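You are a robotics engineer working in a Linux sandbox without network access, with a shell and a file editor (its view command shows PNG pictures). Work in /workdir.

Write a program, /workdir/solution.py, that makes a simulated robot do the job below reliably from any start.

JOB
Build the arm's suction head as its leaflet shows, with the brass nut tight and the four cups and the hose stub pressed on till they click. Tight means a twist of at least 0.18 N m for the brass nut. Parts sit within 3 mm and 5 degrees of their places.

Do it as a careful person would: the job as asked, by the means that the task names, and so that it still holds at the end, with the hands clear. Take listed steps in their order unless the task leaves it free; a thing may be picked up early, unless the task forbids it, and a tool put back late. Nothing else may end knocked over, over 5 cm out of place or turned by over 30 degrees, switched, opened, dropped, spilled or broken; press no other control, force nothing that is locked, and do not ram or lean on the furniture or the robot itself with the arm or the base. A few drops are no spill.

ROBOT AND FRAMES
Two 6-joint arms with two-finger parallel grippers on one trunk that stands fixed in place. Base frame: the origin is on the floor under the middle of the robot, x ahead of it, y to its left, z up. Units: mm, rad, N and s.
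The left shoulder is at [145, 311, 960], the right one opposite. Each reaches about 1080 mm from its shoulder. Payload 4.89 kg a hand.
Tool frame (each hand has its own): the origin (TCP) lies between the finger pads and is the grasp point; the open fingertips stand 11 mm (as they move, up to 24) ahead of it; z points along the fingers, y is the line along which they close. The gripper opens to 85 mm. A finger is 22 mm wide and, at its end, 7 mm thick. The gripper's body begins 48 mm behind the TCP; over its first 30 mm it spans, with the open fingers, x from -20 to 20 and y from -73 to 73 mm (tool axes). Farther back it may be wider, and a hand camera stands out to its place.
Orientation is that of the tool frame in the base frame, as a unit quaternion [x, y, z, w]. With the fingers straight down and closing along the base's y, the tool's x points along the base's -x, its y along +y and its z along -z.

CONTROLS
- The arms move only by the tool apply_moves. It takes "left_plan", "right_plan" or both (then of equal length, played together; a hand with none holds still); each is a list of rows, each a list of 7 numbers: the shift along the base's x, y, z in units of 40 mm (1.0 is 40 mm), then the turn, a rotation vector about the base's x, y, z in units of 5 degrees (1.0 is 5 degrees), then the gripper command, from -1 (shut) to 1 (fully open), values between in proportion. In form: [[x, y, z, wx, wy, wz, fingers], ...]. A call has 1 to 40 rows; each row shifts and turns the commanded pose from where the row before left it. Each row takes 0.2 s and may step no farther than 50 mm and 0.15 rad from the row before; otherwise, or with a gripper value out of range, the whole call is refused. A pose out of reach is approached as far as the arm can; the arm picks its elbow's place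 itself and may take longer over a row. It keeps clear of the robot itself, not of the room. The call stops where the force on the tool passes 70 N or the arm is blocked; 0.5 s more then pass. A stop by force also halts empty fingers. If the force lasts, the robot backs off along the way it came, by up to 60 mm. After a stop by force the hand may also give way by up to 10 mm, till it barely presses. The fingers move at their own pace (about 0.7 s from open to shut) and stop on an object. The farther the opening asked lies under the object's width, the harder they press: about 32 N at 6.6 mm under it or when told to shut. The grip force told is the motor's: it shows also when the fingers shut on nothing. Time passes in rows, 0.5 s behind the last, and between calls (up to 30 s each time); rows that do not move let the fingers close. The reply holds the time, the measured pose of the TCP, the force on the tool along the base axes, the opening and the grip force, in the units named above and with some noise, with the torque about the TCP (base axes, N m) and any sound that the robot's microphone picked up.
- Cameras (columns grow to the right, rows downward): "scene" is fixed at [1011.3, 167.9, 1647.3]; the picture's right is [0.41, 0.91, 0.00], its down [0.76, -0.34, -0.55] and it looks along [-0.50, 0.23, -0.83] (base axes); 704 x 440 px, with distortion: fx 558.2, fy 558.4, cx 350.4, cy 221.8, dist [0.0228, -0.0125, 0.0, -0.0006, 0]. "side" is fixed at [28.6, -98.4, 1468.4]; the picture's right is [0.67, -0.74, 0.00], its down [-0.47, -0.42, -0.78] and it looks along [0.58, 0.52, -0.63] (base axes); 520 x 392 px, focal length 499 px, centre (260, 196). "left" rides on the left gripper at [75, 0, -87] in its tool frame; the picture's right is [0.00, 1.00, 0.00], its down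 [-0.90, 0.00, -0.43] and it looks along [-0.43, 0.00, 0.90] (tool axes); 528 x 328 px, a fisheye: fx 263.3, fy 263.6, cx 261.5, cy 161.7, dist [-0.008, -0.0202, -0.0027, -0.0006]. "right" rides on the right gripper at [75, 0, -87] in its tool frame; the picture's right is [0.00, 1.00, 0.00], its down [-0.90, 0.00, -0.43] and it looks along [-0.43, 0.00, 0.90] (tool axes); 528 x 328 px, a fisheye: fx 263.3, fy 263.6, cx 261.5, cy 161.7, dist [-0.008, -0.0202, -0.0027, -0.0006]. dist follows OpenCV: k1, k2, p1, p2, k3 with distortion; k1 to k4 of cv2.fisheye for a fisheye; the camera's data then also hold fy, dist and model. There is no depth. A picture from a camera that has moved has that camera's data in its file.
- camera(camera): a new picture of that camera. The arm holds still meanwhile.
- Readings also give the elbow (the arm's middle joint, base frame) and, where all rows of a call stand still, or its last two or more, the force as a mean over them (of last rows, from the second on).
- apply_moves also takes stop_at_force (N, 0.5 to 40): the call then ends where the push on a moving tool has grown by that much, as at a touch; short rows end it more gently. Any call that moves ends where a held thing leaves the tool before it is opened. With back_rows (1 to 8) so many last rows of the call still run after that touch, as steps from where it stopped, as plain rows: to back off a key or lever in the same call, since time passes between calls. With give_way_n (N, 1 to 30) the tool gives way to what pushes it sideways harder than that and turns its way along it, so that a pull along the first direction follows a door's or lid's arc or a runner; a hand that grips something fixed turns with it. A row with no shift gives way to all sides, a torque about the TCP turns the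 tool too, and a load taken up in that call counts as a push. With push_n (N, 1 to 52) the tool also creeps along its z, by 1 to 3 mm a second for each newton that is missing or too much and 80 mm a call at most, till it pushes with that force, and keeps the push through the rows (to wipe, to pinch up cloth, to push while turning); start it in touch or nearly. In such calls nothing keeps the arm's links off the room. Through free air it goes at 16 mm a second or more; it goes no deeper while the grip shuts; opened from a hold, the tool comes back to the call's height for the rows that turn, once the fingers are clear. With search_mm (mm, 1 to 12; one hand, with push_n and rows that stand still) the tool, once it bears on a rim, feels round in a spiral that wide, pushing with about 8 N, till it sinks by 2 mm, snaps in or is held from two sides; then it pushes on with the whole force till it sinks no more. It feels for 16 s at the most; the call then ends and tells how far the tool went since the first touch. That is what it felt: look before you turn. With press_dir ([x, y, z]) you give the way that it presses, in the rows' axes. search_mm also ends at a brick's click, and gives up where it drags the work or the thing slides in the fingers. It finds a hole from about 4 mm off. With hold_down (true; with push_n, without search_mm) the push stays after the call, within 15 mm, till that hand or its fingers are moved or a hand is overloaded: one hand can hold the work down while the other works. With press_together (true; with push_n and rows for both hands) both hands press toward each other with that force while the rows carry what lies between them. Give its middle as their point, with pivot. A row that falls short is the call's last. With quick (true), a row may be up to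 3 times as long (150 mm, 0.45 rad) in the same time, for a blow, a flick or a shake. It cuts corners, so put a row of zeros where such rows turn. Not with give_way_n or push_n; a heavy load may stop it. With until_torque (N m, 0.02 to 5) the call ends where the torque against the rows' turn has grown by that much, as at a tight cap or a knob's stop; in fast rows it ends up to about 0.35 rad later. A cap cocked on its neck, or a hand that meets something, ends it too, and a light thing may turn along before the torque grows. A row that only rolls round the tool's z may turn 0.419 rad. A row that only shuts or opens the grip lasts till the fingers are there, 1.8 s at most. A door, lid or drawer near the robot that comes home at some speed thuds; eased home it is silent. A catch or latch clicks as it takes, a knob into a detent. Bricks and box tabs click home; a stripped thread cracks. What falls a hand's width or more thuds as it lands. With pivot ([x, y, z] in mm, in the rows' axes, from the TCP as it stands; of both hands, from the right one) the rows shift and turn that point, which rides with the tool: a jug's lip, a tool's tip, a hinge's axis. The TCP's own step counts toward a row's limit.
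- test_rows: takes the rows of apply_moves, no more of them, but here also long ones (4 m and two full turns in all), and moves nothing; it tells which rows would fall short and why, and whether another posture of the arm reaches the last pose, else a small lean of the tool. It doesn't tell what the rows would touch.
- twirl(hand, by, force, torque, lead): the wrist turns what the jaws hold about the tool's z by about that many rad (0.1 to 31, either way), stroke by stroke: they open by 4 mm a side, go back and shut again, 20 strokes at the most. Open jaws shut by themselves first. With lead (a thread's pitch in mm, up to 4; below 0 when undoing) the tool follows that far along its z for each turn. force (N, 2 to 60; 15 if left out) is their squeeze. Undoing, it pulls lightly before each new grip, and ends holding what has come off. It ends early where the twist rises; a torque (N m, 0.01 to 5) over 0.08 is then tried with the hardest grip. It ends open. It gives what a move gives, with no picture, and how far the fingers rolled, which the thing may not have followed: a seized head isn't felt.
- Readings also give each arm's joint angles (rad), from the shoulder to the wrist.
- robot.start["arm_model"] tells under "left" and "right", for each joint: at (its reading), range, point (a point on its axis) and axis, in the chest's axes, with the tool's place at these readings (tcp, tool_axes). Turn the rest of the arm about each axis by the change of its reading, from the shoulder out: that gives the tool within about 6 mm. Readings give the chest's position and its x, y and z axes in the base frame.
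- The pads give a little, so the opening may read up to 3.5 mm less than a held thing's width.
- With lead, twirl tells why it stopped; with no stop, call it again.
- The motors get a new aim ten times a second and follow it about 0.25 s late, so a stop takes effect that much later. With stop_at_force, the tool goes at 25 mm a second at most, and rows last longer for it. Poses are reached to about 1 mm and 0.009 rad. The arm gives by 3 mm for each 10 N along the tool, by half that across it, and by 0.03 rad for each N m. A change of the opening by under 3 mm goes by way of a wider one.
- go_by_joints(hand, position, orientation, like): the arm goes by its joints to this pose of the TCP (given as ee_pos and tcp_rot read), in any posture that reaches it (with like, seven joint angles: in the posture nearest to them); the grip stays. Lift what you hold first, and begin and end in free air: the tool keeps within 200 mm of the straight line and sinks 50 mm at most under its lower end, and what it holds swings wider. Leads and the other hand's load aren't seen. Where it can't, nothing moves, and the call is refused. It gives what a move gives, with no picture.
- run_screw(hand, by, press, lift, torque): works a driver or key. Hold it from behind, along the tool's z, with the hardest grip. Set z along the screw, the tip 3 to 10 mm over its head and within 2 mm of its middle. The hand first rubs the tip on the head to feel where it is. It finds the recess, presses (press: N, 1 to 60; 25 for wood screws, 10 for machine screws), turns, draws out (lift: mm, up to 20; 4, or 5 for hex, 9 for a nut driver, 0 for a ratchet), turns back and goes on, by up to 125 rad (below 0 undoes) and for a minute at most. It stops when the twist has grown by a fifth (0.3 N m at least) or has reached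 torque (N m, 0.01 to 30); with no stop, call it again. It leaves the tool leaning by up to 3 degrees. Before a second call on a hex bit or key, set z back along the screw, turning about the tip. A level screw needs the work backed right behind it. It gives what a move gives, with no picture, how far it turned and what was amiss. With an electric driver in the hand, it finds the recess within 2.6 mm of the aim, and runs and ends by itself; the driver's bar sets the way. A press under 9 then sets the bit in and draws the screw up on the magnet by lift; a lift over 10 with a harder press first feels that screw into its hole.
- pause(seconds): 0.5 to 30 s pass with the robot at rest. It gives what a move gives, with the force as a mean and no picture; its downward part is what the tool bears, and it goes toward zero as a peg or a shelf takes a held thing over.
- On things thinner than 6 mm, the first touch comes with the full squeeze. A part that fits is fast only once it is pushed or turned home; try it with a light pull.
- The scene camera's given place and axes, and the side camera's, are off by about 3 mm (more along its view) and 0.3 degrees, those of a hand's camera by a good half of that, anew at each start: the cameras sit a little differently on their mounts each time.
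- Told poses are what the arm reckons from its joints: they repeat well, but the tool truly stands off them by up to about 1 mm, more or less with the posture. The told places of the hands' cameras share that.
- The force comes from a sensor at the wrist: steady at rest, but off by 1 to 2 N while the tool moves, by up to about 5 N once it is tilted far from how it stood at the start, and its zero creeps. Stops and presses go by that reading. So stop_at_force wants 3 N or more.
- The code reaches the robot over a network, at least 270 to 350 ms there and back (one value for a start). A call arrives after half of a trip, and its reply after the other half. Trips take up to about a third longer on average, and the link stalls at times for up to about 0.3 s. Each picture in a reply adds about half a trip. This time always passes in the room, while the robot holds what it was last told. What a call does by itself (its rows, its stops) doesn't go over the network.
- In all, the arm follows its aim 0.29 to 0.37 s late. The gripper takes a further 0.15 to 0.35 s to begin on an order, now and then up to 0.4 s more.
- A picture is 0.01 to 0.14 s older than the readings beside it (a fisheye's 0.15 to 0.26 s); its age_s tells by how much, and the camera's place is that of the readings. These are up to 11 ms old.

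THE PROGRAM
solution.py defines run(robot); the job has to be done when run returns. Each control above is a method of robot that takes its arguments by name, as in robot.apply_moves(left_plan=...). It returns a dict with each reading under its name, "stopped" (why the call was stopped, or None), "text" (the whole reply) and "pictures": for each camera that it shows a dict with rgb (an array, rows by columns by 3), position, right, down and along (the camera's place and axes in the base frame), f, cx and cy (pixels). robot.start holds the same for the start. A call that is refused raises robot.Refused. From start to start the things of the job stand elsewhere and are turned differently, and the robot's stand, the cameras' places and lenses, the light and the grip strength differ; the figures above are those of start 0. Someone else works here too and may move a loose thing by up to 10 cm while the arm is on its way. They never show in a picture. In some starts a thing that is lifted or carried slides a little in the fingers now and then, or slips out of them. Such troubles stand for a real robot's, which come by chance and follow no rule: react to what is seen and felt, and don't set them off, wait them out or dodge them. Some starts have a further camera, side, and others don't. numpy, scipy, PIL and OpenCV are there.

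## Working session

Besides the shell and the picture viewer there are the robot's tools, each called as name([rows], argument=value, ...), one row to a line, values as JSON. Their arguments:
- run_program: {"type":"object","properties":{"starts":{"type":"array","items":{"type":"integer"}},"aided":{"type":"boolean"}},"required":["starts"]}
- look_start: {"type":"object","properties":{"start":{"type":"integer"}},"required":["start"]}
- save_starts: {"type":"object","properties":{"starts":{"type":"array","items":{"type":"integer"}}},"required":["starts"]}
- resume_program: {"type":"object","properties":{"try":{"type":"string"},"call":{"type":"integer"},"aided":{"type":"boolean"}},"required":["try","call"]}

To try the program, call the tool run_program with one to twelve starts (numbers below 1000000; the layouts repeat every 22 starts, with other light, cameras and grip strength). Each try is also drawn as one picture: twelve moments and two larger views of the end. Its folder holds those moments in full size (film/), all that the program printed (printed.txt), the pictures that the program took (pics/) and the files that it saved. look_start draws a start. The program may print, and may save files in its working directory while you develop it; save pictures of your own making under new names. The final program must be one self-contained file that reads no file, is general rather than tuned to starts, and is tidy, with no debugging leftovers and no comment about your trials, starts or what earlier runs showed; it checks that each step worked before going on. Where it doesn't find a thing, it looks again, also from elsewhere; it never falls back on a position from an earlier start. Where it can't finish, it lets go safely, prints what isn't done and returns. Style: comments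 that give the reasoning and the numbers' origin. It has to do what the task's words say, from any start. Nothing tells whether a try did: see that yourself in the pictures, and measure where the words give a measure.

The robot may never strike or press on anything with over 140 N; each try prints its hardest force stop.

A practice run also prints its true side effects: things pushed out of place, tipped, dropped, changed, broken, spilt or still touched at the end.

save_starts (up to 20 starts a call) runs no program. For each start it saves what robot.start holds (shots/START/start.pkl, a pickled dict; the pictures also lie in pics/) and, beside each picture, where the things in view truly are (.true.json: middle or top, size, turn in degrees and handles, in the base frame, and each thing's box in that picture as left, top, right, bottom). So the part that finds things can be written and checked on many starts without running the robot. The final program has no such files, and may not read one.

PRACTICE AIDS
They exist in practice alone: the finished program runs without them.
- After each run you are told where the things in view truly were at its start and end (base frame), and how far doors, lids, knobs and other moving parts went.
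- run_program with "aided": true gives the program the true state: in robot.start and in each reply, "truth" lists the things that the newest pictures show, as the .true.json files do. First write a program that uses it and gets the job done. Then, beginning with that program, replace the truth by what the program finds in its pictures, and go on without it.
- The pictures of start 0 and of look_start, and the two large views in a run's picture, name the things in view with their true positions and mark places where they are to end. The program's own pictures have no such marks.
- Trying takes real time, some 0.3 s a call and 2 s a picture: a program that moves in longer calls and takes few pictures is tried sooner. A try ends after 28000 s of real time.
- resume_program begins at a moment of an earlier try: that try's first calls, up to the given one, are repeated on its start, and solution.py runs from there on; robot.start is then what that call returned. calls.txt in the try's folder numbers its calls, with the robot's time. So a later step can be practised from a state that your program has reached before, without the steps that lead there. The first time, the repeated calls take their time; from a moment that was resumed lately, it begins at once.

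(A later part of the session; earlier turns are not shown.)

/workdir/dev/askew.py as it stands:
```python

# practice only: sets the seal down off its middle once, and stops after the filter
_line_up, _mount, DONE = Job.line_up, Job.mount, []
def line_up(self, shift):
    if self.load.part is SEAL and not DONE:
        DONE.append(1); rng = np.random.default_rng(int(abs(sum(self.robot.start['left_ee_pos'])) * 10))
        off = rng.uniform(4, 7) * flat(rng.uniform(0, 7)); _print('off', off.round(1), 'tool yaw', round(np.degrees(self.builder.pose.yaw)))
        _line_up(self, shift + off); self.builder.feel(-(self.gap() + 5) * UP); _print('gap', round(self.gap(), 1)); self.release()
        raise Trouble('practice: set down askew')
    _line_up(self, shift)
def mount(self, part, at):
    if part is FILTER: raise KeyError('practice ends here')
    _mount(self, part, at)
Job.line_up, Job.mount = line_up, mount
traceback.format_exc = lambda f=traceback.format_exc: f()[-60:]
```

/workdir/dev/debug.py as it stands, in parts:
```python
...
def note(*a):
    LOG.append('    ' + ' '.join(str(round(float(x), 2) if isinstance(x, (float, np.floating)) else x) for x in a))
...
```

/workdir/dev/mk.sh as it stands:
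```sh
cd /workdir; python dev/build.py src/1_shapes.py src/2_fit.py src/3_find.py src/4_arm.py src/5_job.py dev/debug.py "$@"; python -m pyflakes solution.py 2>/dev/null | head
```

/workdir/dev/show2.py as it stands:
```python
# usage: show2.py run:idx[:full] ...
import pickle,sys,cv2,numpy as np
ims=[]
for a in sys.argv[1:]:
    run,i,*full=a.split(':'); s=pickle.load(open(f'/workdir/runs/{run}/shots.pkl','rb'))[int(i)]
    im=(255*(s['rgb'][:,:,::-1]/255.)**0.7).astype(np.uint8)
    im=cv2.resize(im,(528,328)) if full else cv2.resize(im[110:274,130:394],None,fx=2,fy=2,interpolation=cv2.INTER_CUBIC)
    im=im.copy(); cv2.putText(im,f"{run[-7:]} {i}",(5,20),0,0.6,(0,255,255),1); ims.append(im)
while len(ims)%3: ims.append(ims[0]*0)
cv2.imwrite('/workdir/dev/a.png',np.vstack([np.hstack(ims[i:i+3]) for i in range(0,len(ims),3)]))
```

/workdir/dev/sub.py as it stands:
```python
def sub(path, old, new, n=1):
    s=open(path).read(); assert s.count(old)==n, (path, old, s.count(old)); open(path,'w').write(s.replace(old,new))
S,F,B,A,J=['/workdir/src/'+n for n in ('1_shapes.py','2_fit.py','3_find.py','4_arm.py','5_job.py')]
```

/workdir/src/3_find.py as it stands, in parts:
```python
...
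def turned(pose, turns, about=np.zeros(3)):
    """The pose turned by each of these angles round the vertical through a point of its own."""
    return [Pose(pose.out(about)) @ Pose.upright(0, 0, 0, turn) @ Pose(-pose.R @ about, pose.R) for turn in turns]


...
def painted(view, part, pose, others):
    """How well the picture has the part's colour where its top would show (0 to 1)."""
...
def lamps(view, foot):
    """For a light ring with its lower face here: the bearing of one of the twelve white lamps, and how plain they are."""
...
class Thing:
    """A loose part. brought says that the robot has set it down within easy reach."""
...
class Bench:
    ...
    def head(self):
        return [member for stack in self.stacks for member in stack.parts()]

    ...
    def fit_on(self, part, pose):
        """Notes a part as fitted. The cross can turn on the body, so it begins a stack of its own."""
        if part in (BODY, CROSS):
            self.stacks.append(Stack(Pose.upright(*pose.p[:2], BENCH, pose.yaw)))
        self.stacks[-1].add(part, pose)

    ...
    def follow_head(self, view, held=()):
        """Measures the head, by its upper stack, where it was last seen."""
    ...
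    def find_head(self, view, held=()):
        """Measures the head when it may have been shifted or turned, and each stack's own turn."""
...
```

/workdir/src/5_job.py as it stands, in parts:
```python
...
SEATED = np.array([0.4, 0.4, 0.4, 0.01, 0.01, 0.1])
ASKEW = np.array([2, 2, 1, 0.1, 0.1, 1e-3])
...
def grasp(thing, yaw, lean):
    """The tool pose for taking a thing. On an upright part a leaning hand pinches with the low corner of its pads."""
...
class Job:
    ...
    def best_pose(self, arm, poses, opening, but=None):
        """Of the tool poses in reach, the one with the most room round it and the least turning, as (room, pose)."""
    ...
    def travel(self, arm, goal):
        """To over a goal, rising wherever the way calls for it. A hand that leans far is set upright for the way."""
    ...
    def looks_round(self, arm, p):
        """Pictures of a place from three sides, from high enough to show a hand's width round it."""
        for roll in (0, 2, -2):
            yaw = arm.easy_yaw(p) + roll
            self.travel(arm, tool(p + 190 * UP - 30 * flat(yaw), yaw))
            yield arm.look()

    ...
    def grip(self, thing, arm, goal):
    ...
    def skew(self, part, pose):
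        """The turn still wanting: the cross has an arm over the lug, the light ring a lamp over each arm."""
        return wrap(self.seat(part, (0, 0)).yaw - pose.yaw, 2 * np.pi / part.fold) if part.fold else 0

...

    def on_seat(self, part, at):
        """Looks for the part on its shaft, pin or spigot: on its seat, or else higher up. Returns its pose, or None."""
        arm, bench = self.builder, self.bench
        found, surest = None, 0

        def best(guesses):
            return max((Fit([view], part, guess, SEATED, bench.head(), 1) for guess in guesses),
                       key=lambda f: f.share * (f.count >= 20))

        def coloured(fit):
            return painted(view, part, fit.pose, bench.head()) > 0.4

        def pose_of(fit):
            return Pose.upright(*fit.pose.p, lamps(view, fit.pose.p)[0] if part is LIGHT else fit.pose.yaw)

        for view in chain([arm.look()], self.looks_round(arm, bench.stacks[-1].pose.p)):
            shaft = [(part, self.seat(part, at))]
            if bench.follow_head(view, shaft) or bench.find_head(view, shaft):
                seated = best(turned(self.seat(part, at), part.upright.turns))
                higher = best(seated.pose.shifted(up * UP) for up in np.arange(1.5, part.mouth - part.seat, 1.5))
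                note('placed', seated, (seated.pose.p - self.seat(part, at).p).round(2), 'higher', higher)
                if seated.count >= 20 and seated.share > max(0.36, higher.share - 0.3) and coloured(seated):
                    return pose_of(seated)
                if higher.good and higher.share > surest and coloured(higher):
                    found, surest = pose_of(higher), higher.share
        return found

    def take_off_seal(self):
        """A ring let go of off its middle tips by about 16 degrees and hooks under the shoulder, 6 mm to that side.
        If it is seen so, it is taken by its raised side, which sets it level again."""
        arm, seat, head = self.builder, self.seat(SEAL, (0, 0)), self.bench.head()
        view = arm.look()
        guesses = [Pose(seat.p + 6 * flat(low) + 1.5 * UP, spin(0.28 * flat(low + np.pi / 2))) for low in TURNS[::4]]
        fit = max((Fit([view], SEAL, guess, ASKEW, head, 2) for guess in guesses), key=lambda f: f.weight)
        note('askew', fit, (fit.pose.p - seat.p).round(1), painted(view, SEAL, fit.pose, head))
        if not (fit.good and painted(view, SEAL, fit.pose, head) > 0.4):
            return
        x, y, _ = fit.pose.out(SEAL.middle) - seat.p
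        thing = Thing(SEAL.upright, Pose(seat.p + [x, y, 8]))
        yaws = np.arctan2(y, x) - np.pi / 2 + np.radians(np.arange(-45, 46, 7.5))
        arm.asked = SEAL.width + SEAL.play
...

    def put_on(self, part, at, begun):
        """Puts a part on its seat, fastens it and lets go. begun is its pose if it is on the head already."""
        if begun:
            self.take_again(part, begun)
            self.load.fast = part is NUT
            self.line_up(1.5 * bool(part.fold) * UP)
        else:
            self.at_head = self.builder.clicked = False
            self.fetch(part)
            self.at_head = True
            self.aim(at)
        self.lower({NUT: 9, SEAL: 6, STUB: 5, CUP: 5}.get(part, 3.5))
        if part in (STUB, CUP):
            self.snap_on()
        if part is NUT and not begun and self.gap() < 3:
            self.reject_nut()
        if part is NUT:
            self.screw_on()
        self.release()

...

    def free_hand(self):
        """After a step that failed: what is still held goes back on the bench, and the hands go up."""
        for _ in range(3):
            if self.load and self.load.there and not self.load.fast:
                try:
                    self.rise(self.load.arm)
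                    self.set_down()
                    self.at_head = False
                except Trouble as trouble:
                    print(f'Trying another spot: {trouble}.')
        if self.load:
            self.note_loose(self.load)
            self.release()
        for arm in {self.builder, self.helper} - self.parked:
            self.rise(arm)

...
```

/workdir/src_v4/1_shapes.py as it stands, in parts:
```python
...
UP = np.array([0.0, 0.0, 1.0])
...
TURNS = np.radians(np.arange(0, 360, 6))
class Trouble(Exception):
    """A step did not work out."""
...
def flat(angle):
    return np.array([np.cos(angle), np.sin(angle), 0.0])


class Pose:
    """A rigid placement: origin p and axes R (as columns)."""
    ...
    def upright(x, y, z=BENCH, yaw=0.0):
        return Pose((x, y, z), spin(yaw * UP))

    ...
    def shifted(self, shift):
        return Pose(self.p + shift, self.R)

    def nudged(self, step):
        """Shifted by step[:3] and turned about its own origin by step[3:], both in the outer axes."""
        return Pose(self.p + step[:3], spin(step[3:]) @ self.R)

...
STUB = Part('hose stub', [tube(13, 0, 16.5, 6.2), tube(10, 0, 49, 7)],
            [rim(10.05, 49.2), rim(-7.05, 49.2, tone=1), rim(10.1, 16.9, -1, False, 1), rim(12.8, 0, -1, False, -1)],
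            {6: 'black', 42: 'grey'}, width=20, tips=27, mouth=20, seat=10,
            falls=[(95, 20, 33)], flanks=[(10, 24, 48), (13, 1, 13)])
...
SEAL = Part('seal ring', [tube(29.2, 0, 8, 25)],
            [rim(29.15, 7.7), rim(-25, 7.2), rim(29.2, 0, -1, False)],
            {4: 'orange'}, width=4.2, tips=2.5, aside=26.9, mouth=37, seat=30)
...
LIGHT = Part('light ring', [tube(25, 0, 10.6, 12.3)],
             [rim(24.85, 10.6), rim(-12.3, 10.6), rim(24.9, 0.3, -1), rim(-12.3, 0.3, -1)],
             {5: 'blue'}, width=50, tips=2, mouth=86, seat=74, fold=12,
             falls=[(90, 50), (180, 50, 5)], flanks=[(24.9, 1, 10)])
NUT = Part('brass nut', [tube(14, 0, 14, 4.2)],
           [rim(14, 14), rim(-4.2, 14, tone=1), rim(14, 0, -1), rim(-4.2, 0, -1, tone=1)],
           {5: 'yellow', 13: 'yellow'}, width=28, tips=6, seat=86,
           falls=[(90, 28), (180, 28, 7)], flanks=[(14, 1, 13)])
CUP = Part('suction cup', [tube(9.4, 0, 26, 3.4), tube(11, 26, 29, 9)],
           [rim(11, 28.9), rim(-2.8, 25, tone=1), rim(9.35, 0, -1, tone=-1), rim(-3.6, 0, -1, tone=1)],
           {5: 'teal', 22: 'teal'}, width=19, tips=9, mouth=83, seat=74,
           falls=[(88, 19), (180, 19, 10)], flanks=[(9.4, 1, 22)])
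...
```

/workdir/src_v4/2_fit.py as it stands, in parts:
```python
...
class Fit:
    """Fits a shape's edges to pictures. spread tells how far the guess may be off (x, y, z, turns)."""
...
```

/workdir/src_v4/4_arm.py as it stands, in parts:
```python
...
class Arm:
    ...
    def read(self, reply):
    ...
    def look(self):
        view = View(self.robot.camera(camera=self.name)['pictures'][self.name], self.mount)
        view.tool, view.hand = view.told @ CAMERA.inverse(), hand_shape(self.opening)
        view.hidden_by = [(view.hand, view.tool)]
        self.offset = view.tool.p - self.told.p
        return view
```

run_program(starts=[17,19,20,21], aided=true)

```text
start 17: the program ran to its end; ended at 285 s after 120 calls; force stops 0; side effects: none; picture: runs/034_start17/film.png
truly, at the start (base frame, mm): head body middle [791.0, -64.0, 787.0], turned -41.0 degrees; impeller middle [451.0, 31.0, 754.0], turned -114.0 degrees; pleated filter middle [867.0, -144.0, 752.0], turned -5.0 degrees; seal ring middle [619.0, 23.0, 744.0], turned 29.0 degrees; filter cover middle [936.0, -39.0, 754.0], turned -161.0 degrees; nozzle cross middle [590.0, 174.0, 750.0], turned 169.0 degrees; light ring middle [674.0, -156.0, 745.0], turned 155.0 degrees; brass nut middle [953.0, -152.0, 747.0], turned -5.0 degrees; suction cup middle [737.0, -191.0, 754.0], turned -33.0 degrees; suction cup middle [851.0, -287.0, 754.0], turned -12.0 degrees; suction cup middle [739.0, 62.0, 754.0], turned 147.0 degrees; suction cup middle [601.0, -91.0, 754.0], turned -39.0 degrees; hose stub middle [757.0, -291.0, 764.0], turned 111.0 degrees; suction head leaflet middle [924.0, 201.0, 873.0], turned -43.0 degrees
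truly, at the end (base frame, mm): head body middle [791.0, -63.0, 787.0], turned -41.0 degrees; impeller middle [781.0, -54.0, 764.0], turned -117.0 degrees; pleated filter middle [867.0, -144.0, 752.0], turned -5.0 degrees; seal ring middle [788.0, -58.0, 775.0], turned 34.0 degrees; filter cover middle [936.0, -39.0, 754.0], turned -161.0 degrees; nozzle cross middle [590.0, 174.0, 750.0], turned 169.0 degrees; light ring middle [674.0, -156.0, 745.0], turned 155.0 degrees; brass nut middle [953.0, -152.0, 747.0], turned -5.0 degrees; suction cup middle [737.0, -191.0, 754.0], turned -33.0 degrees; suction cup middle [851.0, -287.0, 754.0], turned -12.0 degrees; suction cup middle [739.0, 62.0, 754.0], turned 147.0 degrees; suction cup middle [601.0, -91.0, 754.0], turned -39.0 degrees; hose stub middle [824.0, -93.0, 774.0], turned 130.0 degrees
off [ 5.3 -2.8  0. ] tool yaw 131
gap 3.0
Trying again: practice: set down askew.
Trying again: the fingers met something on their way to the seal ring.
Trying again: the fingers met something on their way to the seal ring.
Trying again: the fingers met something on their way to the seal ring.
Trying again: the fingers met something on their way to the seal ring.
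Giving up: the fingers met something on their way to the seal ring. Not done: seal ring, pleated filter, filter cover, nozzle cross, light ring, brass nut, suction cup, suction cup, suction cup, suction cup.

start 19: the program ran to its end; ended at 224 s after 114 calls; force stops 0; side effects: none; picture: runs/034_start19/film.png
truly, at the start (base frame, mm): head body middle [760.0, -79.0, 787.0], turned -42.0 degrees; impeller middle [564.0, 213.0, 754.0], turned -9.0 degrees; pleated filter middle [652.0, -233.0, 752.0], turned 80.0 degrees; seal ring middle [593.0, 41.0, 744.0], turned 16.0 degrees; filter cover middle [554.0, -137.0, 754.0], turned 62.0 degrees; nozzle cross middle [687.0, 160.0, 750.0], turned 65.0 degrees; light ring middle [893.0, -170.0, 745.0], turned 57.0 degrees; brass nut middle [849.0, 45.0, 747.0], turned -47.0 degrees; suction cup middle [786.0, 39.0, 754.0], turned -107.0 degrees; suction cup middle [661.0, -97.0, 754.0], turned -130.0 degrees; suction cup middle [698.0, -164.0, 754.0], turned -21.0 degrees; suction cup middle [643.0, -25.0, 754.0], turned -62.0 degrees; hose stub middle [827.0, 107.0, 764.0], turned 62.0 degrees
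truly, at the end (base frame, mm): head body middle [757.0, -83.0, 787.0], turned -41.0 degrees; impeller middle [747.0, -74.0, 764.0], turned -19.0 degrees; pleated filter middle [652.0, -233.0, 752.0], turned 80.0 degrees; seal ring middle [747.0, -73.0, 774.0], turned 16.0 degrees; filter cover middle [554.0, -137.0, 754.0], turned 62.0 degrees; nozzle cross middle [687.0, 160.0, 750.0], turned 65.0 degrees; light ring middle [893.0, -170.0, 745.0], turned 57.0 degrees; brass nut middle [849.0, 45.0, 747.0], turned -47.0 degrees; suction cup middle [786.0, 39.0, 754.0], turned -107.0 degrees; suction cup middle [661.0, -97.0, 754.0], turned -130.0 degrees; suction cup middle [698.0, -164.0, 754.0], turned -21.0 degrees; suction cup middle [643.0, -25.0, 754.0], turned -62.0 degrees; hose stub middle [791.0, -111.0, 774.0], turned 119.0 degrees; red heat sink middle [906.0, -242.0, 748.0], turned -45.0 degrees; purple heat sink middle [957.0, -191.0, 748.0], turned -45.0 degrees; yellow heat sink middle [856.0, -293.0, 748.0], turned -45.0 degrees
off [3.7 1.8 0. ] tool yaw 138
gap 0.6
Trying again: practice: set down askew.
Trying again: the seal ring lies askew.
^^^^^^^^^^^^^^^^^^^^^^^^^^^^
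KeyError: 'practice ends here'

start 20: the program ran to its end; ended at 173 s after 86 calls; force stops 0; side effects: none; picture: runs/034_start20/film.png
truly, at the start (base frame, mm): head body middle [444.0, -177.0, 787.0], turned -166.0 degrees; impeller middle [413.0, 51.0, 754.0], turned 45.0 degrees; pleated filter middle [734.0, -187.0, 752.0], turned -140.0 degrees; seal ring middle [618.0, -42.0, 744.0], turned -54.0 degrees; filter cover middle [704.0, 90.0, 754.0], turned -113.0 degrees; nozzle cross middle [562.0, 212.0, 750.0], turned -71.0 degrees; light ring middle [684.0, -127.0, 745.0], turned -82.0 degrees; brass nut middle [785.0, 47.0, 747.0], turned -70.0 degrees; suction cup middle [508.0, 11.0, 754.0], turned -68.0 degrees; suction cup middle [855.0, -190.0, 754.0], turned 34.0 degrees; suction cup middle [630.0, -262.0, 754.0], turned -112.0 degrees; suction cup middle [775.0, -291.0, 754.0], turned -15.0 degrees; hose stub middle [848.0, -138.0, 764.0], turned 55.0 degrees; suction head leaflet middle [930.0, 123.0, 873.0], turned -47.0 degrees; yellow heat sink middle [820.0, -328.0, 748.0], turned -45.0 degrees
truly, at the end (base frame, mm): head body middle [438.0, -183.0, 787.0], turned -170.0 degrees; impeller middle [451.0, -181.0, 764.0], turned 55.0 degrees; pleated filter middle [734.0, -187.0, 752.0], turned -140.0 degrees; seal ring middle [450.0, -185.0, 776.0], turned -53.0 degrees; filter cover middle [704.0, 90.0, 754.0], turned -113.0 degrees; nozzle cross middle [562.0, 212.0, 750.0], turned -71.0 degrees; light ring middle [684.0, -127.0, 745.0], turned -82.0 degrees; brass nut middle [785.0, 47.0, 747.0], turned -70.0 degrees; suction cup middle [508.0, 11.0, 754.0], turned -68.0 degrees; suction cup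 middle [855.0, -190.0, 754.0], turned 34.0 degrees; suction cup middle [630.0, -262.0, 754.0], turned -112.0 degrees; suction cup middle [775.0, -291.0, 754.0], turned -15.0 degrees; hose stub middle [394.0, -191.0, 774.0], turned 118.0 degrees; yellow heat sink middle [820.0, -328.0, 748.0], turned -45.0 degrees
off [-3.2 -5.2  0. ] tool yaw -166
gap 11.1
Trying again: practice: set down askew.
Trying again: the seal ring is not in the fingers.
^^^^^^^^^^^^^^^^^^^^^^^^^^^^
KeyError: 'practice ends here'

start 21: the program ran to its end; ended at 130 s after 66 calls; force stops 0; side effects: none; picture: runs/034_start21/film.png
truly, at the start (base frame, mm): head body middle [748.0, 463.0, 787.0], turned 94.0 degrees; impeller middle [536.0, 302.0, 754.0], turned -79.0 degrees; pleated filter middle [812.0, 279.0, 752.0], turned -21.0 degrees; seal ring middle [460.0, 406.0, 744.0], turned -168.0 degrees; filter cover middle [390.0, 301.0, 754.0], turned 153.0 degrees; nozzle cross middle [472.0, 547.0, 750.0], turned 0.0 degrees; light ring middle [622.0, 306.0, 745.0], turned 77.0 degrees; brass nut middle [601.0, 216.0, 747.0], turned 3.0 degrees; suction cup middle [375.0, 534.0, 754.0], turned 26.0 degrees; suction cup middle [686.0, 319.0, 754.0], turned 54.0 degrees; suction cup middle [616.0, 399.0, 754.0], turned 29.0 degrees; suction cup middle [668.0, 532.0, 754.0], turned -114.0 degrees; hose stub middle [591.0, 483.0, 764.0], turned -140.0 degrees; suction head leaflet middle [667.0, 716.0, 873.0], turned 0.0 degrees
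truly, at the end (base frame, mm): head body middle [746.0, 463.0, 787.0], turned 91.0 degrees; impeller middle [747.0, 450.0, 764.0], turned -11.0 degrees; pleated filter middle [812.0, 279.0, 752.0], turned -21.0 degrees; seal ring middle [743.0, 451.0, 776.0], turned -161.0 degrees; filter cover middle [390.0, 301.0, 754.0], turned 153.0 degrees; nozzle cross middle [472.0, 547.0, 750.0], turned 0.0 degrees; light ring middle [622.0, 306.0, 745.0], turned 77.0 degrees; brass nut middle [601.0, 216.0, 747.0], turned 3.0 degrees; suction cup middle [375.0, 534.0, 754.0], turned 26.0 degrees; suction cup middle [686.0, 319.0, 754.0], turned 54.0 degrees; suction cup middle [616.0, 399.0, 754.0], turned 29.0 degrees; suction cup middle [668.0, 532.0, 754.0], turned -114.0 degrees; hose stub middle [745.0, 507.0, 774.0], turned -161.0 degrees; purple heat sink middle [912.0, 492.0, 748.0], turned 0.0 degrees; red heat sink middle [912.0, 420.0, 748.0], turned 0.0 degrees; blue heat sink middle [912.0, 564.0, 748.0], turned 0.0 degrees
off [-5.4 -2.2  0. ] tool yaw -176
gap 14.7
Trying again: practice: set down askew.
^^^^^^^^^^^^^^^^^^^^^^^^^^^^
KeyError: 'practice ends here'
```

```bash
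cd /workdir; for s in 17 20 21; do awk '/set down askew/{c=1} c' runs/034_start$s/log.txt | grep -v "seen \|snapshot\|head \[\|shot " | sed -E "s/ T=-?[0-9.]+//; s/ +/ /g; s/stopped in row.*/STOP/" | cut -c1-170 | sed -n '2,24p' | grep -v "n=3 p\|n=2 p" | head -14; echo; done
```

```text
 placed [779.67 -54.68 769.98] yaw -41.3 tilt 0.0 share 0.19/106 [ 0.27 -0.05 -0.02] higher [779.78 -54.62 774.46] yaw -41.3 tilt 0.1 share 0.21/105
#66 t=135 r n=14 p=[808.2, -45.0, 930.2] y=-163 F=[-0.2, 0.5, -0.2] w=12.0 
 placed [780.2 -54.48 770.13] yaw -41.6 tilt 0.0 share 0.31/144 [ 0.51 -0.2 0.13] higher [780.2 -54.65 771.6 ] yaw -41.6 tilt 0.1 share 0.35/144
#68 t=140 r n=17 p=[760.8, -31.1, 929.9] y=-48 F=[0.1, 0.9, 0.4] w=12.0 
 placed [779.58 -54.06 769.97] yaw -41.4 tilt 0.0 share 0.31/144 [-0.04 -0.1 -0.03] higher [779.67 -54.1 772.95] yaw -41.4 tilt 0.0 share 0.26/144
#70 t=148 r n=31 p=[775.3, -83.5, 930.1] y=83 F=[-0.1, 0.8, 0.2] w=12.0 
 placed [780.07 -54.4 770.07] yaw -41.3 tilt 0.0 share 0.22/144 [ 0.37 -0.17 0.07] higher [780.26 -54.36 774.57] yaw -41.3 tilt 0.1 share 0.27/144
 askew [785.5 -57.3 771.92] yaw -0.2 tilt 18.0 share 0.80/164 [ 5.8 -3.1 1.9] 0.84
#73 t=156 r n=27 p=[761.8, -47.2, 881.2] y=-102 F=[0.4, 1.7, 1.5] w=12.0 
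#74 t=159 r n=10 {'stop_at_force': 5} p=[761.6, -47.1, 852.6] y=-102 F=[0.4, 1.5, 2.8] w=12.0 STOP
 PRINT Trying again: the fingers met something on their way to the seal ring.
#75 t=161 r n=4 p=[761.5, -46.8, 881.7] y=-102 F=[0.3, 0.8, 1.5] w=12.0 
 placed [780.5 -54.63 770.1 ] yaw -41.5 tilt 0.1 share 0.26/101 [ 0.57 -0.37 0.1 ] higher [780.75 -54.84 771.63] yaw -41.5 tilt 0.1 share 0.35/101
#77 t=165 r n=13 p=[809.1, -45.0, 929.8] y=-162 F=[-0.1, 1.2, 0.3] w=12.0 

 placed [ 456.46 -176.7 769.92] yaw -168.5 tilt 0.0 share 0.29/106 [ 0.03 0.27 -0.08] higher [ 456.84 -176.74 774.45] yaw -168.5 tilt 0.1 share 0.28/104
#66 t=127 r n=8 p=[486.5, -164.8, 929.8] y=-165 F=[-0.4, 0.4, 0.1] w=12.1 
 placed [ 456.48 -176.97 769.96] yaw -168.6 tilt 0.0 share 0.28/144 [-0.19 -0.01 -0.04] higher [ 456.45 -177.29 774.46] yaw -168.6 tilt 0.1 share 0.33/144
#68 t=132 r n=17 p=[438.1, -149.6, 929.7] y=-50 F=[0.4, -0.2, -0.2] w=12.1 
 placed [ 456.71 -177.25 769.99] yaw -168.6 tilt 0.1 share 0.33/144 [ 0.33 -0.02 -0.01] higher [ 456.97 -177.4 771.44] yaw -168.6 tilt 0.1 share 0.35/144
#70 t=140 r n=31 p=[453.0, -202.1, 929.8] y=81 F=[-0.2, 0.2, -0.3] w=12.1 
 placed [ 456.51 -177.09 770.01] yaw -168.5 tilt 0.0 share 0.35/144 [-0.08 -0.03 0.01] higher [ 456.55 -177.01 771.5 ] yaw -168.5 tilt 0.0 share 0.33/144
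 askew [ 455.41 -181.48 772.07] yaw -0.5 tilt 9.1 share 0.91/166 [-1.2 -4.4 2.1] 0.84
#73 t=144 r n=11 p=[480.9, -173.6, 881.6] y=120 F=[1.5, -0.2, -0.6] w=12.1 
#74 t=148 r n=10 {'stop_at_force': 5} p=[481.0, -174.0, 808.0] y=120 F=[1.6, 0.0, -0.8] w=12.1 
 gripped [ 456.47 -181.9 778. ] yaw 0.0 tilt 0.0 share 0.77/56
 PRINT Trying again: the seal ring is not in the fingers.
#78 t=154 r n=5 p=[480.4, -174.8, 881.6] y=120 F=[1.6, 0.3, -1.1] w=12.1 
 placed [ 451.5 -180.18 770.01] yaw -169.7 tilt 0.0 share 0.27/108 [-0.02 0.01 0.01] higher [ 451.38 -180.02 774.51] yaw -169.7 tilt 0.0 share 0.31/108

 placed [748.83 448.89 769.96] yaw 91.3 tilt 0.1 share 0.37/102 [ 0.31 0.1 -0.04] higher [749.06 449.11 771.42] yaw 91.3 tilt 0.1 share 0.39/104
 ===== pleated filter
^^^^^^^^^^^^^^^^^^^^^^^^^^^^
KeyError: 'practice ends here'
```

```bash
cd /workdir; grep -A6 "^#74 " runs/034_start20/log.txt | cut -c1-150; awk '/set down askew/{c=1} c' runs/034_start20/log.txt | grep "placed\|shot" | tail -8 | cut -c1-120;  grep -A14 " askew \[" runs/034_start19/log.txt | cut -c1-150; grep -A5 " askew \[" runs/034_start17/log.txt | grep "askew\|stop_at" | cut -c1-150; sh dev/mk.sh; python dev/show2.py 034_start20:$(grep "^#77 shot\|^#76 shot" runs/034_start20/log.txt | awk '{print $3}') 034_start19:$(grep -A8 " askew \[" runs/034_start19/log.txt | grep shot | head -1| awk '{print $3}')
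```

```text
#74 t=148 r n=10 {'stop_at_force': 5} p=[481.0, -174.0, 808.0] y=120 F=[1.6, 0.0, -0.8] T=0.1 w=12.1 
#75 t=150 r n=2  p=[481.4, -174.4, 808.6] y=120 F=[3.4, 1.2, 0.9] T=0.13 w=0.0 
#76 shot 30 right 
    gripped [ 456.47 -181.9   778.  ] yaw 0.0 tilt 0.0 share 0.77/56
    PRINT Trying again: the seal ring is not in the fingers.
#77 t=152 r n=2  p=[480.4, -174.6, 807.7] y=120 F=[1.7, 0.6, -1.4] T=0.14 w=12.1 
#78 t=154 r n=5  p=[480.4, -174.8, 881.6] y=120 F=[1.6, 0.3, -1.1] T=0.11 w=12.1 
#80 shot 31 right 
    placed [ 451.5  -180.18  770.01] yaw -169.7 tilt 0.0 share 0.27/108 [-0.02  0.01  0.01] higher [ 451.38 -180.02  774
#82 shot 32 right 
    placed [ 451.27 -179.66  770.01] yaw -169.8 tilt 0.0 share 0.35/144 [-0.17  0.24  0.01] higher [ 451.05 -179.54  771
#84 shot 33 right 
    placed [ 451.6  -179.97  770.03] yaw -169.8 tilt 0.1 share 0.33/144 [0.25 0.12 0.03] higher [ 451.82 -179.97  773.03
#86 shot 34 right 
    placed [ 451.4  -179.99  769.96] yaw -169.7 tilt 0.1 share 0.40/144 [-0.06  0.23 -0.04] higher [ 451.33 -179.73  771
    askew [750.84 -71.69 771.94] yaw -1.5 tilt 14.1 share 0.62/142 [4.  1.8 1.9] 0.9
#86 t=174 r n=26  p=[727.4, -56.1, 880.6] y=-108 F=[0.4, 0.8, 1.3] T=-0.01 w=12.0 
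#87 t=177 r n=10 {'stop_at_force': 5} p=[727.9, -57.0, 807.0] y=-108 F=[0.7, 0.4, 1.1] T=-0.06 w=12.0 
#88 t=179 r n=2  p=[728.0, -57.1, 807.4] y=-108 F=[1.2, -0.7, 1.6] T=-0.07 w=4.0 
#89 shot 34 right 
    gripped [750.38 -69.51 778.  ] yaw -0.0 tilt 0.0 share 0.51/65
    PRINT Trying again: the seal ring lies askew.
#90 t=182 r n=5  p=[727.7, -57.2, 883.9] y=-108 F=[-0.1, 0.3, 1.2] T=-0.01 w=4.0 
    set down [578.  70. 770.] lean 30.21 room 15.0
#91 t=185 r n=12  p=[578.8, 69.7, 812.9] y=-112 F=[0.2, -0.2, 1.4] T=-0.03 w=4.0 
#92 shot 35 right ['seal ring [602.0, 55.0, 781.0] 21.0 t13']
    snapshot -2 0.4
    SLID [600.92  53.76 774.02] yaw -5.3 tilt 16.6 share 0.75/69 [ 0.71 -1.81 -9.07] [-1.45 -0.22  4.6 ]
    set down [573.  62. 775.] lean 13.83 room 15.0
#93 t=189 r n=6  p=[574.1, 62.5, 818.9] y=-113 F=[0.2, -0.8, 1.2] T=-0.04 w=4.0 
    askew [785.5  -57.3  771.92] yaw -0.2 tilt 18.0 share 0.80/164 [ 5.8 -3.1  1.9] 0.84
#74 t=159 r n=10 {'stop_at_force': 5} p=[761.6, -47.1, 852.6] y=-102 F=[0.4, 1.5, 2.8] T=0.01 w=12.0 stopped in row 6 (right hand): the force on the t
    askew [785.21 -57.28 771.81] yaw 0.8 tilt 18.4 share 0.85/164 [ 5.8 -3.1  1.8] 0.86
#85 t=188 r n=10 {'stop_at_force': 5} p=[761.7, -46.4, 852.7] y=-102 F=[0.3, 1.4, 3.2] T=0.02 w=12.0 stopped in row 5 (right hand): the force on the t
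    askew [785.33 -57.48 771.84] yaw 0.1 tilt 17.4 share 0.80/164 [ 6.  -3.1  1.8] 0.86
#96 t=218 r n=10 {'stop_at_force': 5} p=[761.8, -46.6, 852.8] y=-102 F=[0.7, 1.9, 3.3] T=0.01 w=12.0 stopped in row 5 (right hand): the force on the t
    askew [785.4  -57.   771.88] yaw 2.0 tilt 18.1 share 0.84/160 [ 5.9 -3.   1.9] 0.87
#107 t=248 r n=10 {'stop_at_force': 5} p=[761.6, -46.6, 852.6] y=-102 F=[0.2, 2.3, 3.0] T=0.03 w=12.0 stopped in row 6 (right hand): the force on the 
    askew [785.4  -57.32 771.65] yaw -0.1 tilt 18.7 share 0.82/164 [ 5.9 -3.2  1.7] 0.86
#118 t=278 r n=10 {'stop_at_force': 5} p=[761.9, -46.9, 853.0] y=-103 F=[0.4, 1.6, 3.5] T=0.07 w=12.0 stopped in row 6 (right hand): the force on the 
```

View /workdir/dev/a.png

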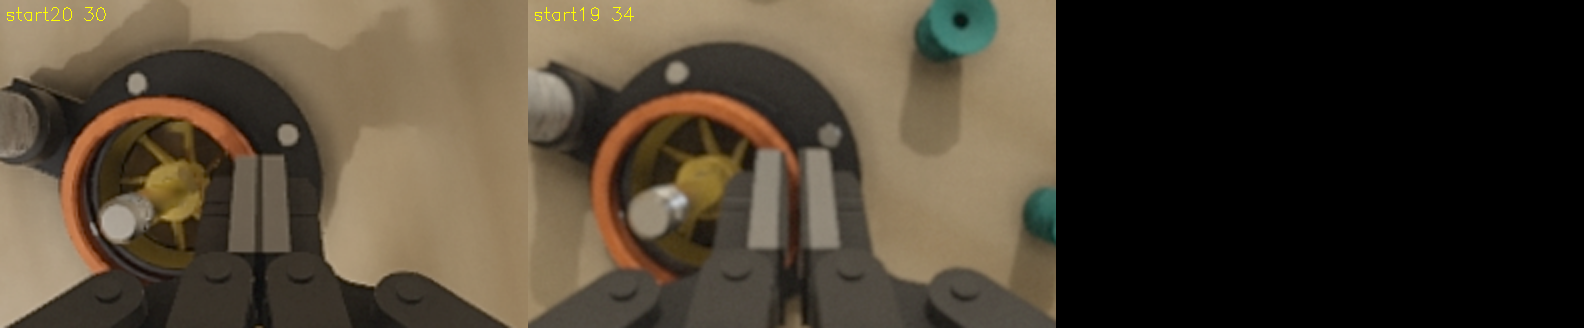

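```bash
cd /workdir; cat > /tmp/e.py <<'EOF'
exec(open('/workdir/dev/sub.py').read())
s=open(J).read()
a=s.index("    def on_seat(self, part, at):"); b=s.index("    def put_on(self")
s=s[:a]+'''    def on_seat(self, part, at):
        """Looks for the part on the head: on its seat, or else higher up its shaft, pin or spigot. A seal ring let go of
        off its middle lies tipped by about 16 degrees, 6 mm to its low side. Returns the pose, or None."""
        arm, bench = self.builder, self.bench
        found, surest = None, 0

        def best(guesses, spread=SEATED):
            fit = max((Fit([view], part, guess, spread, bench.head(), 2 if spread is ASKEW else 1) for guess in guesses),
                      key=lambda f: f.share * (f.count >= 20))
            shown = fit.count >= 20 and painted(view, part, fit.pose, bench.head()) > 0.4
            note('placed', fit, (fit.pose.p - seat.p).round(1), shown)
            return fit.share * shown, Pose.upright(*fit.pose.p, lamps(view, fit.pose.p)[0] if part is LIGHT else fit.pose.yaw)

        for view in chain([arm.look()], self.looks_round(arm, bench.stacks[-1].pose.p)):
            shaft = [(part, self.seat(part, at))]
            if not (bench.follow_head(view, shaft) or bench.find_head(view, shaft)):
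                continue
            seat = self.seat(part, at)
            share, seated = best(turned(seat, part.upright.turns))
            if part is SEAL:
                rival, pose = best([seat.nudged([*6 * flat(low)[:2], 1.5, *0.28 * flat(low + np.pi / 2)])
                                    for low in TURNS[::4]], ASKEW)
            else:
                rival, pose = best(seated.shifted(up * UP) for up in np.arange(1.5, part.mouth - part.seat, 1.5))
            if share > max(0.42, rival - 0.2):
                return seated
            if rival > max(0.5, surest):
                found, surest = pose, rival
        return found

    def sits_right(self, part, at, pose):
        x, y, z = pose.p - self.seat(part, at).p if pose else np.full(3, np.inf)
        return np.hypot(x, y) < 2.2 and z < 4 and abs(self.skew(part, pose)) < 0.06

    def take_off_seal(self, pose):
        """Takes an askew ring just above the collar, 60 degrees round from its raised side: nearer to that, the
        inner finger would meet the shaft."""
        arm, seat = self.builder, self.seat(SEAL, (0, 0))
        x, y, _ = pose.p - seat.p
        thing, arm.asked = Thing(SEAL.upright, Pose(seat.p + [1.2 * x, 1.2 * y, 4.5])), 11.0
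        yaws = np.arctan2(y, x) - np.radians([30, 150])
        _, goal = self.best_pose(arm, [grasp(thing, yaw, np.radians(30)) for yaw in yaws], arm.asked)
        if goal:
            self.travel(arm, goal)
            self.grip(thing, arm, goal.p)
        raise Trouble('the seal ring lies askew')

'''+s[b:]
a=s.index("    def mount(self, part, at):"); b=s.index("    def free_hand(self):")
s=s[:a]+'''    def mount(self, part, at):
        """One step of the leaflet. After a failed try the part may be on the head already, so that is looked at first."""
        pose = self.at_head and self.on_seat(part, at)
        if pose:
            self.bench.loose = [t for t in self.bench.loose if t.part is not part or not t.brought]
        unfastened = part is NUT or part in (STUB, CUP) and not self.builder.clicked
        if unfastened or not self.sits_right(part, at, pose):
            if pose and part is SEAL:
                self.take_off_seal(pose)
            self.put_on(part, at, pose)
            pose = self.on_seat(part, at)
        if not self.sits_right(part, at, pose):
            raise Trouble(f'the {part.name} does not sit right')
        self.bench.fit_on(part, Pose.upright(*self.seat(part, at).p, pose.yaw))
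        self.at_head = False

'''+s[b:]
open(J,'w').write(s)
EOF
python /tmp/e.py; sh dev/mk.sh dev/askew.py
```

```text
(no output)
```

run_program(starts=[17,20,21,12], aided=true)

```text
start 17: the program ran to its end; ended at 303 s after 116 calls; force stops 0; side effects: none; picture: runs/035_start17/film.png
truly, at the start (base frame, mm): head body middle [791.0, -64.0, 787.0], turned -41.0 degrees; impeller middle [451.0, 31.0, 754.0], turned -114.0 degrees; pleated filter middle [867.0, -144.0, 752.0], turned -5.0 degrees; seal ring middle [619.0, 23.0, 744.0], turned 29.0 degrees; filter cover middle [936.0, -39.0, 754.0], turned -161.0 degrees; nozzle cross middle [590.0, 174.0, 750.0], turned 169.0 degrees; light ring middle [674.0, -156.0, 745.0], turned 155.0 degrees; brass nut middle [953.0, -152.0, 747.0], turned -5.0 degrees; suction cup middle [737.0, -191.0, 754.0], turned -33.0 degrees; suction cup middle [851.0, -287.0, 754.0], turned -12.0 degrees; suction cup middle [739.0, 62.0, 754.0], turned 147.0 degrees; suction cup middle [601.0, -91.0, 754.0], turned -39.0 degrees; hose stub middle [757.0, -291.0, 764.0], turned 111.0 degrees; suction head leaflet middle [924.0, 201.0, 873.0], turned -43.0 degrees
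truly, at the end (base frame, mm): head body middle [794.0, -57.0, 787.0], turned -45.0 degrees; impeller middle [785.0, -48.0, 764.0], turned -121.0 degrees; pleated filter middle [867.0, -144.0, 752.0], turned -5.0 degrees; seal ring middle [797.0, -55.0, 772.0], turned 34.0 degrees; filter cover middle [936.0, -39.0, 754.0], turned -161.0 degrees; nozzle cross middle [590.0, 174.0, 750.0], turned 169.0 degrees; light ring middle [674.0, -156.0, 745.0], turned 155.0 degrees; brass nut middle [953.0, -152.0, 747.0], turned -5.0 degrees; suction cup middle [737.0, -191.0, 754.0], turned -33.0 degrees; suction cup middle [851.0, -287.0, 754.0], turned -12.0 degrees; suction cup middle [739.0, 62.0, 754.0], turned 147.0 degrees; suction cup middle [601.0, -91.0, 754.0], turned -39.0 degrees; hose stub middle [825.0, -88.0, 774.0], turned 126.0 degrees
off [ 5.3 -2.8  0. ] tool yaw 132
gap 2.7
Trying again: practice: set down askew.
Trying again: the fingers met something on their way to the seal ring.
Trying again: the fingers met something on their way to the seal ring.
Trying again: the fingers met something on their way to the seal ring.
Trying again: the fingers met something on their way to the seal ring.
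Giving up: the fingers met something on their way to the seal ring. Not done: seal ring, pleated filter, filter cover, nozzle cross, light ring, brass nut, suction cup, suction cup, suction cup, suction cup.

start 20: the program ran to its end; ended at 216 s after 109 calls; force stops 0; side effects: none; picture: runs/035_start20/film.png
truly, at the start (base frame, mm): head body middle [444.0, -177.0, 787.0], turned -166.0 degrees; impeller middle [413.0, 51.0, 754.0], turned 45.0 degrees; pleated filter middle [734.0, -187.0, 752.0], turned -140.0 degrees; seal ring middle [618.0, -42.0, 744.0], turned -54.0 degrees; filter cover middle [704.0, 90.0, 754.0], turned -113.0 degrees; nozzle cross middle [562.0, 212.0, 750.0], turned -71.0 degrees; light ring middle [684.0, -127.0, 745.0], turned -82.0 degrees; brass nut middle [785.0, 47.0, 747.0], turned -70.0 degrees; suction cup middle [508.0, 11.0, 754.0], turned -68.0 degrees; suction cup middle [855.0, -190.0, 754.0], turned 34.0 degrees; suction cup middle [630.0, -262.0, 754.0], turned -112.0 degrees; suction cup middle [775.0, -291.0, 754.0], turned -15.0 degrees; hose stub middle [848.0, -138.0, 764.0], turned 55.0 degrees; suction head leaflet middle [930.0, 123.0, 873.0], turned -47.0 degrees; yellow heat sink middle [820.0, -328.0, 748.0], turned -45.0 degrees
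truly, at the end (base frame, mm): head body middle [504.0, -141.0, 787.0], turned -165.0 degrees; impeller middle [517.0, -137.0, 764.0], turned 60.0 degrees; pleated filter middle [734.0, -187.0, 752.0], turned -140.0 degrees; seal ring middle [516.0, -139.0, 776.0], turned -33.0 degrees; filter cover middle [704.0, 90.0, 754.0], turned -113.0 degrees; nozzle cross middle [562.0, 212.0, 750.0], turned -71.0 degrees; light ring middle [684.0, -127.0, 745.0], turned -82.0 degrees; brass nut middle [785.0, 47.0, 747.0], turned -70.0 degrees; suction cup middle [508.0, 11.0, 754.0], turned -68.0 degrees; suction cup middle [855.0, -190.0, 754.0], turned 34.0 degrees; suction cup middle [630.0, -262.0, 754.0], turned -112.0 degrees; suction cup middle [775.0, -291.0, 754.0], turned -15.0 degrees; hose stub middle [461.0, -152.0, 774.0], turned 123.0 degrees; yellow heat sink middle [820.0, -328.0, 748.0], turned -45.0 degrees; red heat sink middle [871.0, -277.0, 748.0], turned -45.0 degrees; blue driver module middle [861.0, -369.0, 751.0], turned -45.0 degrees
off [-3.2 -5.2  0. ] tool yaw -165
gap 12.1
Trying again: practice: set down askew.
Trying again: the seal ring lies askew.
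^^^^^^^^^^^^^^^^^^^^^^^^^^^^
KeyError: 'practice ends here'

start 21: the program ran to its end; ended at 269 s after 115 calls; force stops 0; side effects: none; picture: runs/035_start21/film.png
truly, at the start (base frame, mm): head body middle [748.0, 463.0, 787.0], turned 94.0 degrees; impeller middle [536.0, 302.0, 754.0], turned -79.0 degrees; pleated filter middle [812.0, 279.0, 752.0], turned -21.0 degrees; seal ring middle [460.0, 406.0, 744.0], turned -168.0 degrees; filter cover middle [390.0, 301.0, 754.0], turned 153.0 degrees; nozzle cross middle [472.0, 547.0, 750.0], turned 0.0 degrees; light ring middle [622.0, 306.0, 745.0], turned 77.0 degrees; brass nut middle [601.0, 216.0, 747.0], turned 3.0 degrees; suction cup middle [375.0, 534.0, 754.0], turned 26.0 degrees; suction cup middle [686.0, 319.0, 754.0], turned 54.0 degrees; suction cup middle [616.0, 399.0, 754.0], turned 29.0 degrees; suction cup middle [668.0, 532.0, 754.0], turned -114.0 degrees; hose stub middle [591.0, 483.0, 764.0], turned -140.0 degrees; suction head leaflet middle [667.0, 716.0, 873.0], turned 0.0 degrees
truly, at the end (base frame, mm): head body middle [744.0, 455.0, 787.0], turned 90.0 degrees; impeller middle [743.0, 441.0, 764.0], turned -20.0 degrees; pleated filter middle [812.0, 279.0, 752.0], turned -21.0 degrees; seal ring middle [735.0, 446.0, 775.0], turned -166.0 degrees; filter cover middle [390.0, 301.0, 754.0], turned 153.0 degrees; nozzle cross middle [472.0, 547.0, 750.0], turned 0.0 degrees; light ring middle [622.0, 306.0, 745.0], turned 77.0 degrees; brass nut middle [601.0, 216.0, 747.0], turned 3.0 degrees; suction cup middle [375.0, 534.0, 754.0], turned 26.0 degrees; suction cup middle [686.0, 319.0, 754.0], turned 54.0 degrees; suction cup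 middle [616.0, 399.0, 754.0], turned 29.0 degrees; suction cup middle [668.0, 532.0, 754.0], turned -114.0 degrees; hose stub middle [744.0, 500.0, 774.0], turned -155.0 degrees; suction head leaflet middle [667.0, 716.0, 873.0], turned 0.0 degrees
off [-5.4 -2.2  0. ] tool yaw -177
gap 14.7
Trying again: practice: set down askew.
Trying again: the fingers met something on their way to the seal ring.
Trying again: the fingers met something on their way to the seal ring.
Trying again: the fingers met something on their way to the seal ring.
Trying again: the fingers met something on their way to the seal ring.
Giving up: the fingers met something on their way to the seal ring. Not done: seal ring, pleated filter, filter cover, nozzle cross, light ring, brass nut, suction cup, suction cup, suction cup, suction cup.

start 12: the program ran to its end; ended at 292 s after 124 calls; force stops 0; side effects: none; picture: runs/035_start12/film.png
truly, at the start (base frame, mm): head body middle [677.0, 556.0, 787.0], turned -96.0 degrees; impeller middle [482.0, 446.0, 754.0], turned 62.0 degrees; pleated filter middle [478.0, 574.0, 752.0], turned -113.0 degrees; seal ring middle [368.0, 427.0, 744.0], turned -128.0 degrees; filter cover middle [568.0, 407.0, 754.0], turned -179.0 degrees; nozzle cross middle [374.0, 614.0, 750.0], turned -101.0 degrees; light ring middle [793.0, 602.0, 745.0], turned 113.0 degrees; brass nut middle [718.0, 395.0, 747.0], turned -60.0 degrees; suction cup middle [770.0, 358.0, 754.0], turned 134.0 degrees; suction cup middle [616.0, 288.0, 754.0], turned -48.0 degrees; suction cup middle [631.0, 431.0, 754.0], turned -115.0 degrees; suction cup middle [542.0, 616.0, 754.0], turned -21.0 degrees; hose stub middle [782.0, 520.0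, 764.0], turned 68.0 degrees; suction head leaflet middle [712.0, 779.0, 873.0], turned 1.0 degrees
truly, at the end (base frame, mm): head body middle [678.0, 551.0, 787.0], turned -98.0 degrees; impeller middle [680.0, 563.0, 764.0], turned 77.0 degrees; pleated filter middle [478.0, 574.0, 752.0], turned -113.0 degrees; seal ring middle [671.0, 564.0, 775.0], turned -122.0 degrees; filter cover middle [568.0, 407.0, 754.0], turned -179.0 degrees; nozzle cross middle [374.0, 614.0, 750.0], turned -101.0 degrees; light ring middle [793.0, 602.0, 745.0], turned 113.0 degrees; brass nut middle [718.0, 395.0, 747.0], turned -60.0 degrees; suction cup middle [770.0, 358.0, 754.0], turned 134.0 degrees; suction cup middle [616.0, 288.0, 754.0], turned -48.0 degrees; suction cup middle [631.0, 431.0, 754.0], turned -115.0 degrees; suction cup middle [542.0, 616.0, 754.0], turned -21.0 degrees; hose stub middle [672.0, 507.0, 774.0], turned 118.0 degrees
Trying again: the hose stub is no longer where it was seen.
off [-6.6 -0.6  0. ] tool yaw -96
gap -2.3
Trying again: practice: set down askew.
Trying again: the fingers met something on their way to the seal ring.
Trying again: the fingers met something on their way to the seal ring.
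Trying again: the fingers met something on their way to the seal ring.
Trying again: the fingers met something on their way to the seal ring.
Giving up: the fingers met something on their way to the seal ring. Not done: seal ring, pleated filter, filter cover, nozzle cross, light ring, brass nut, suction cup, suction cup, suction cup, suction cup.
```

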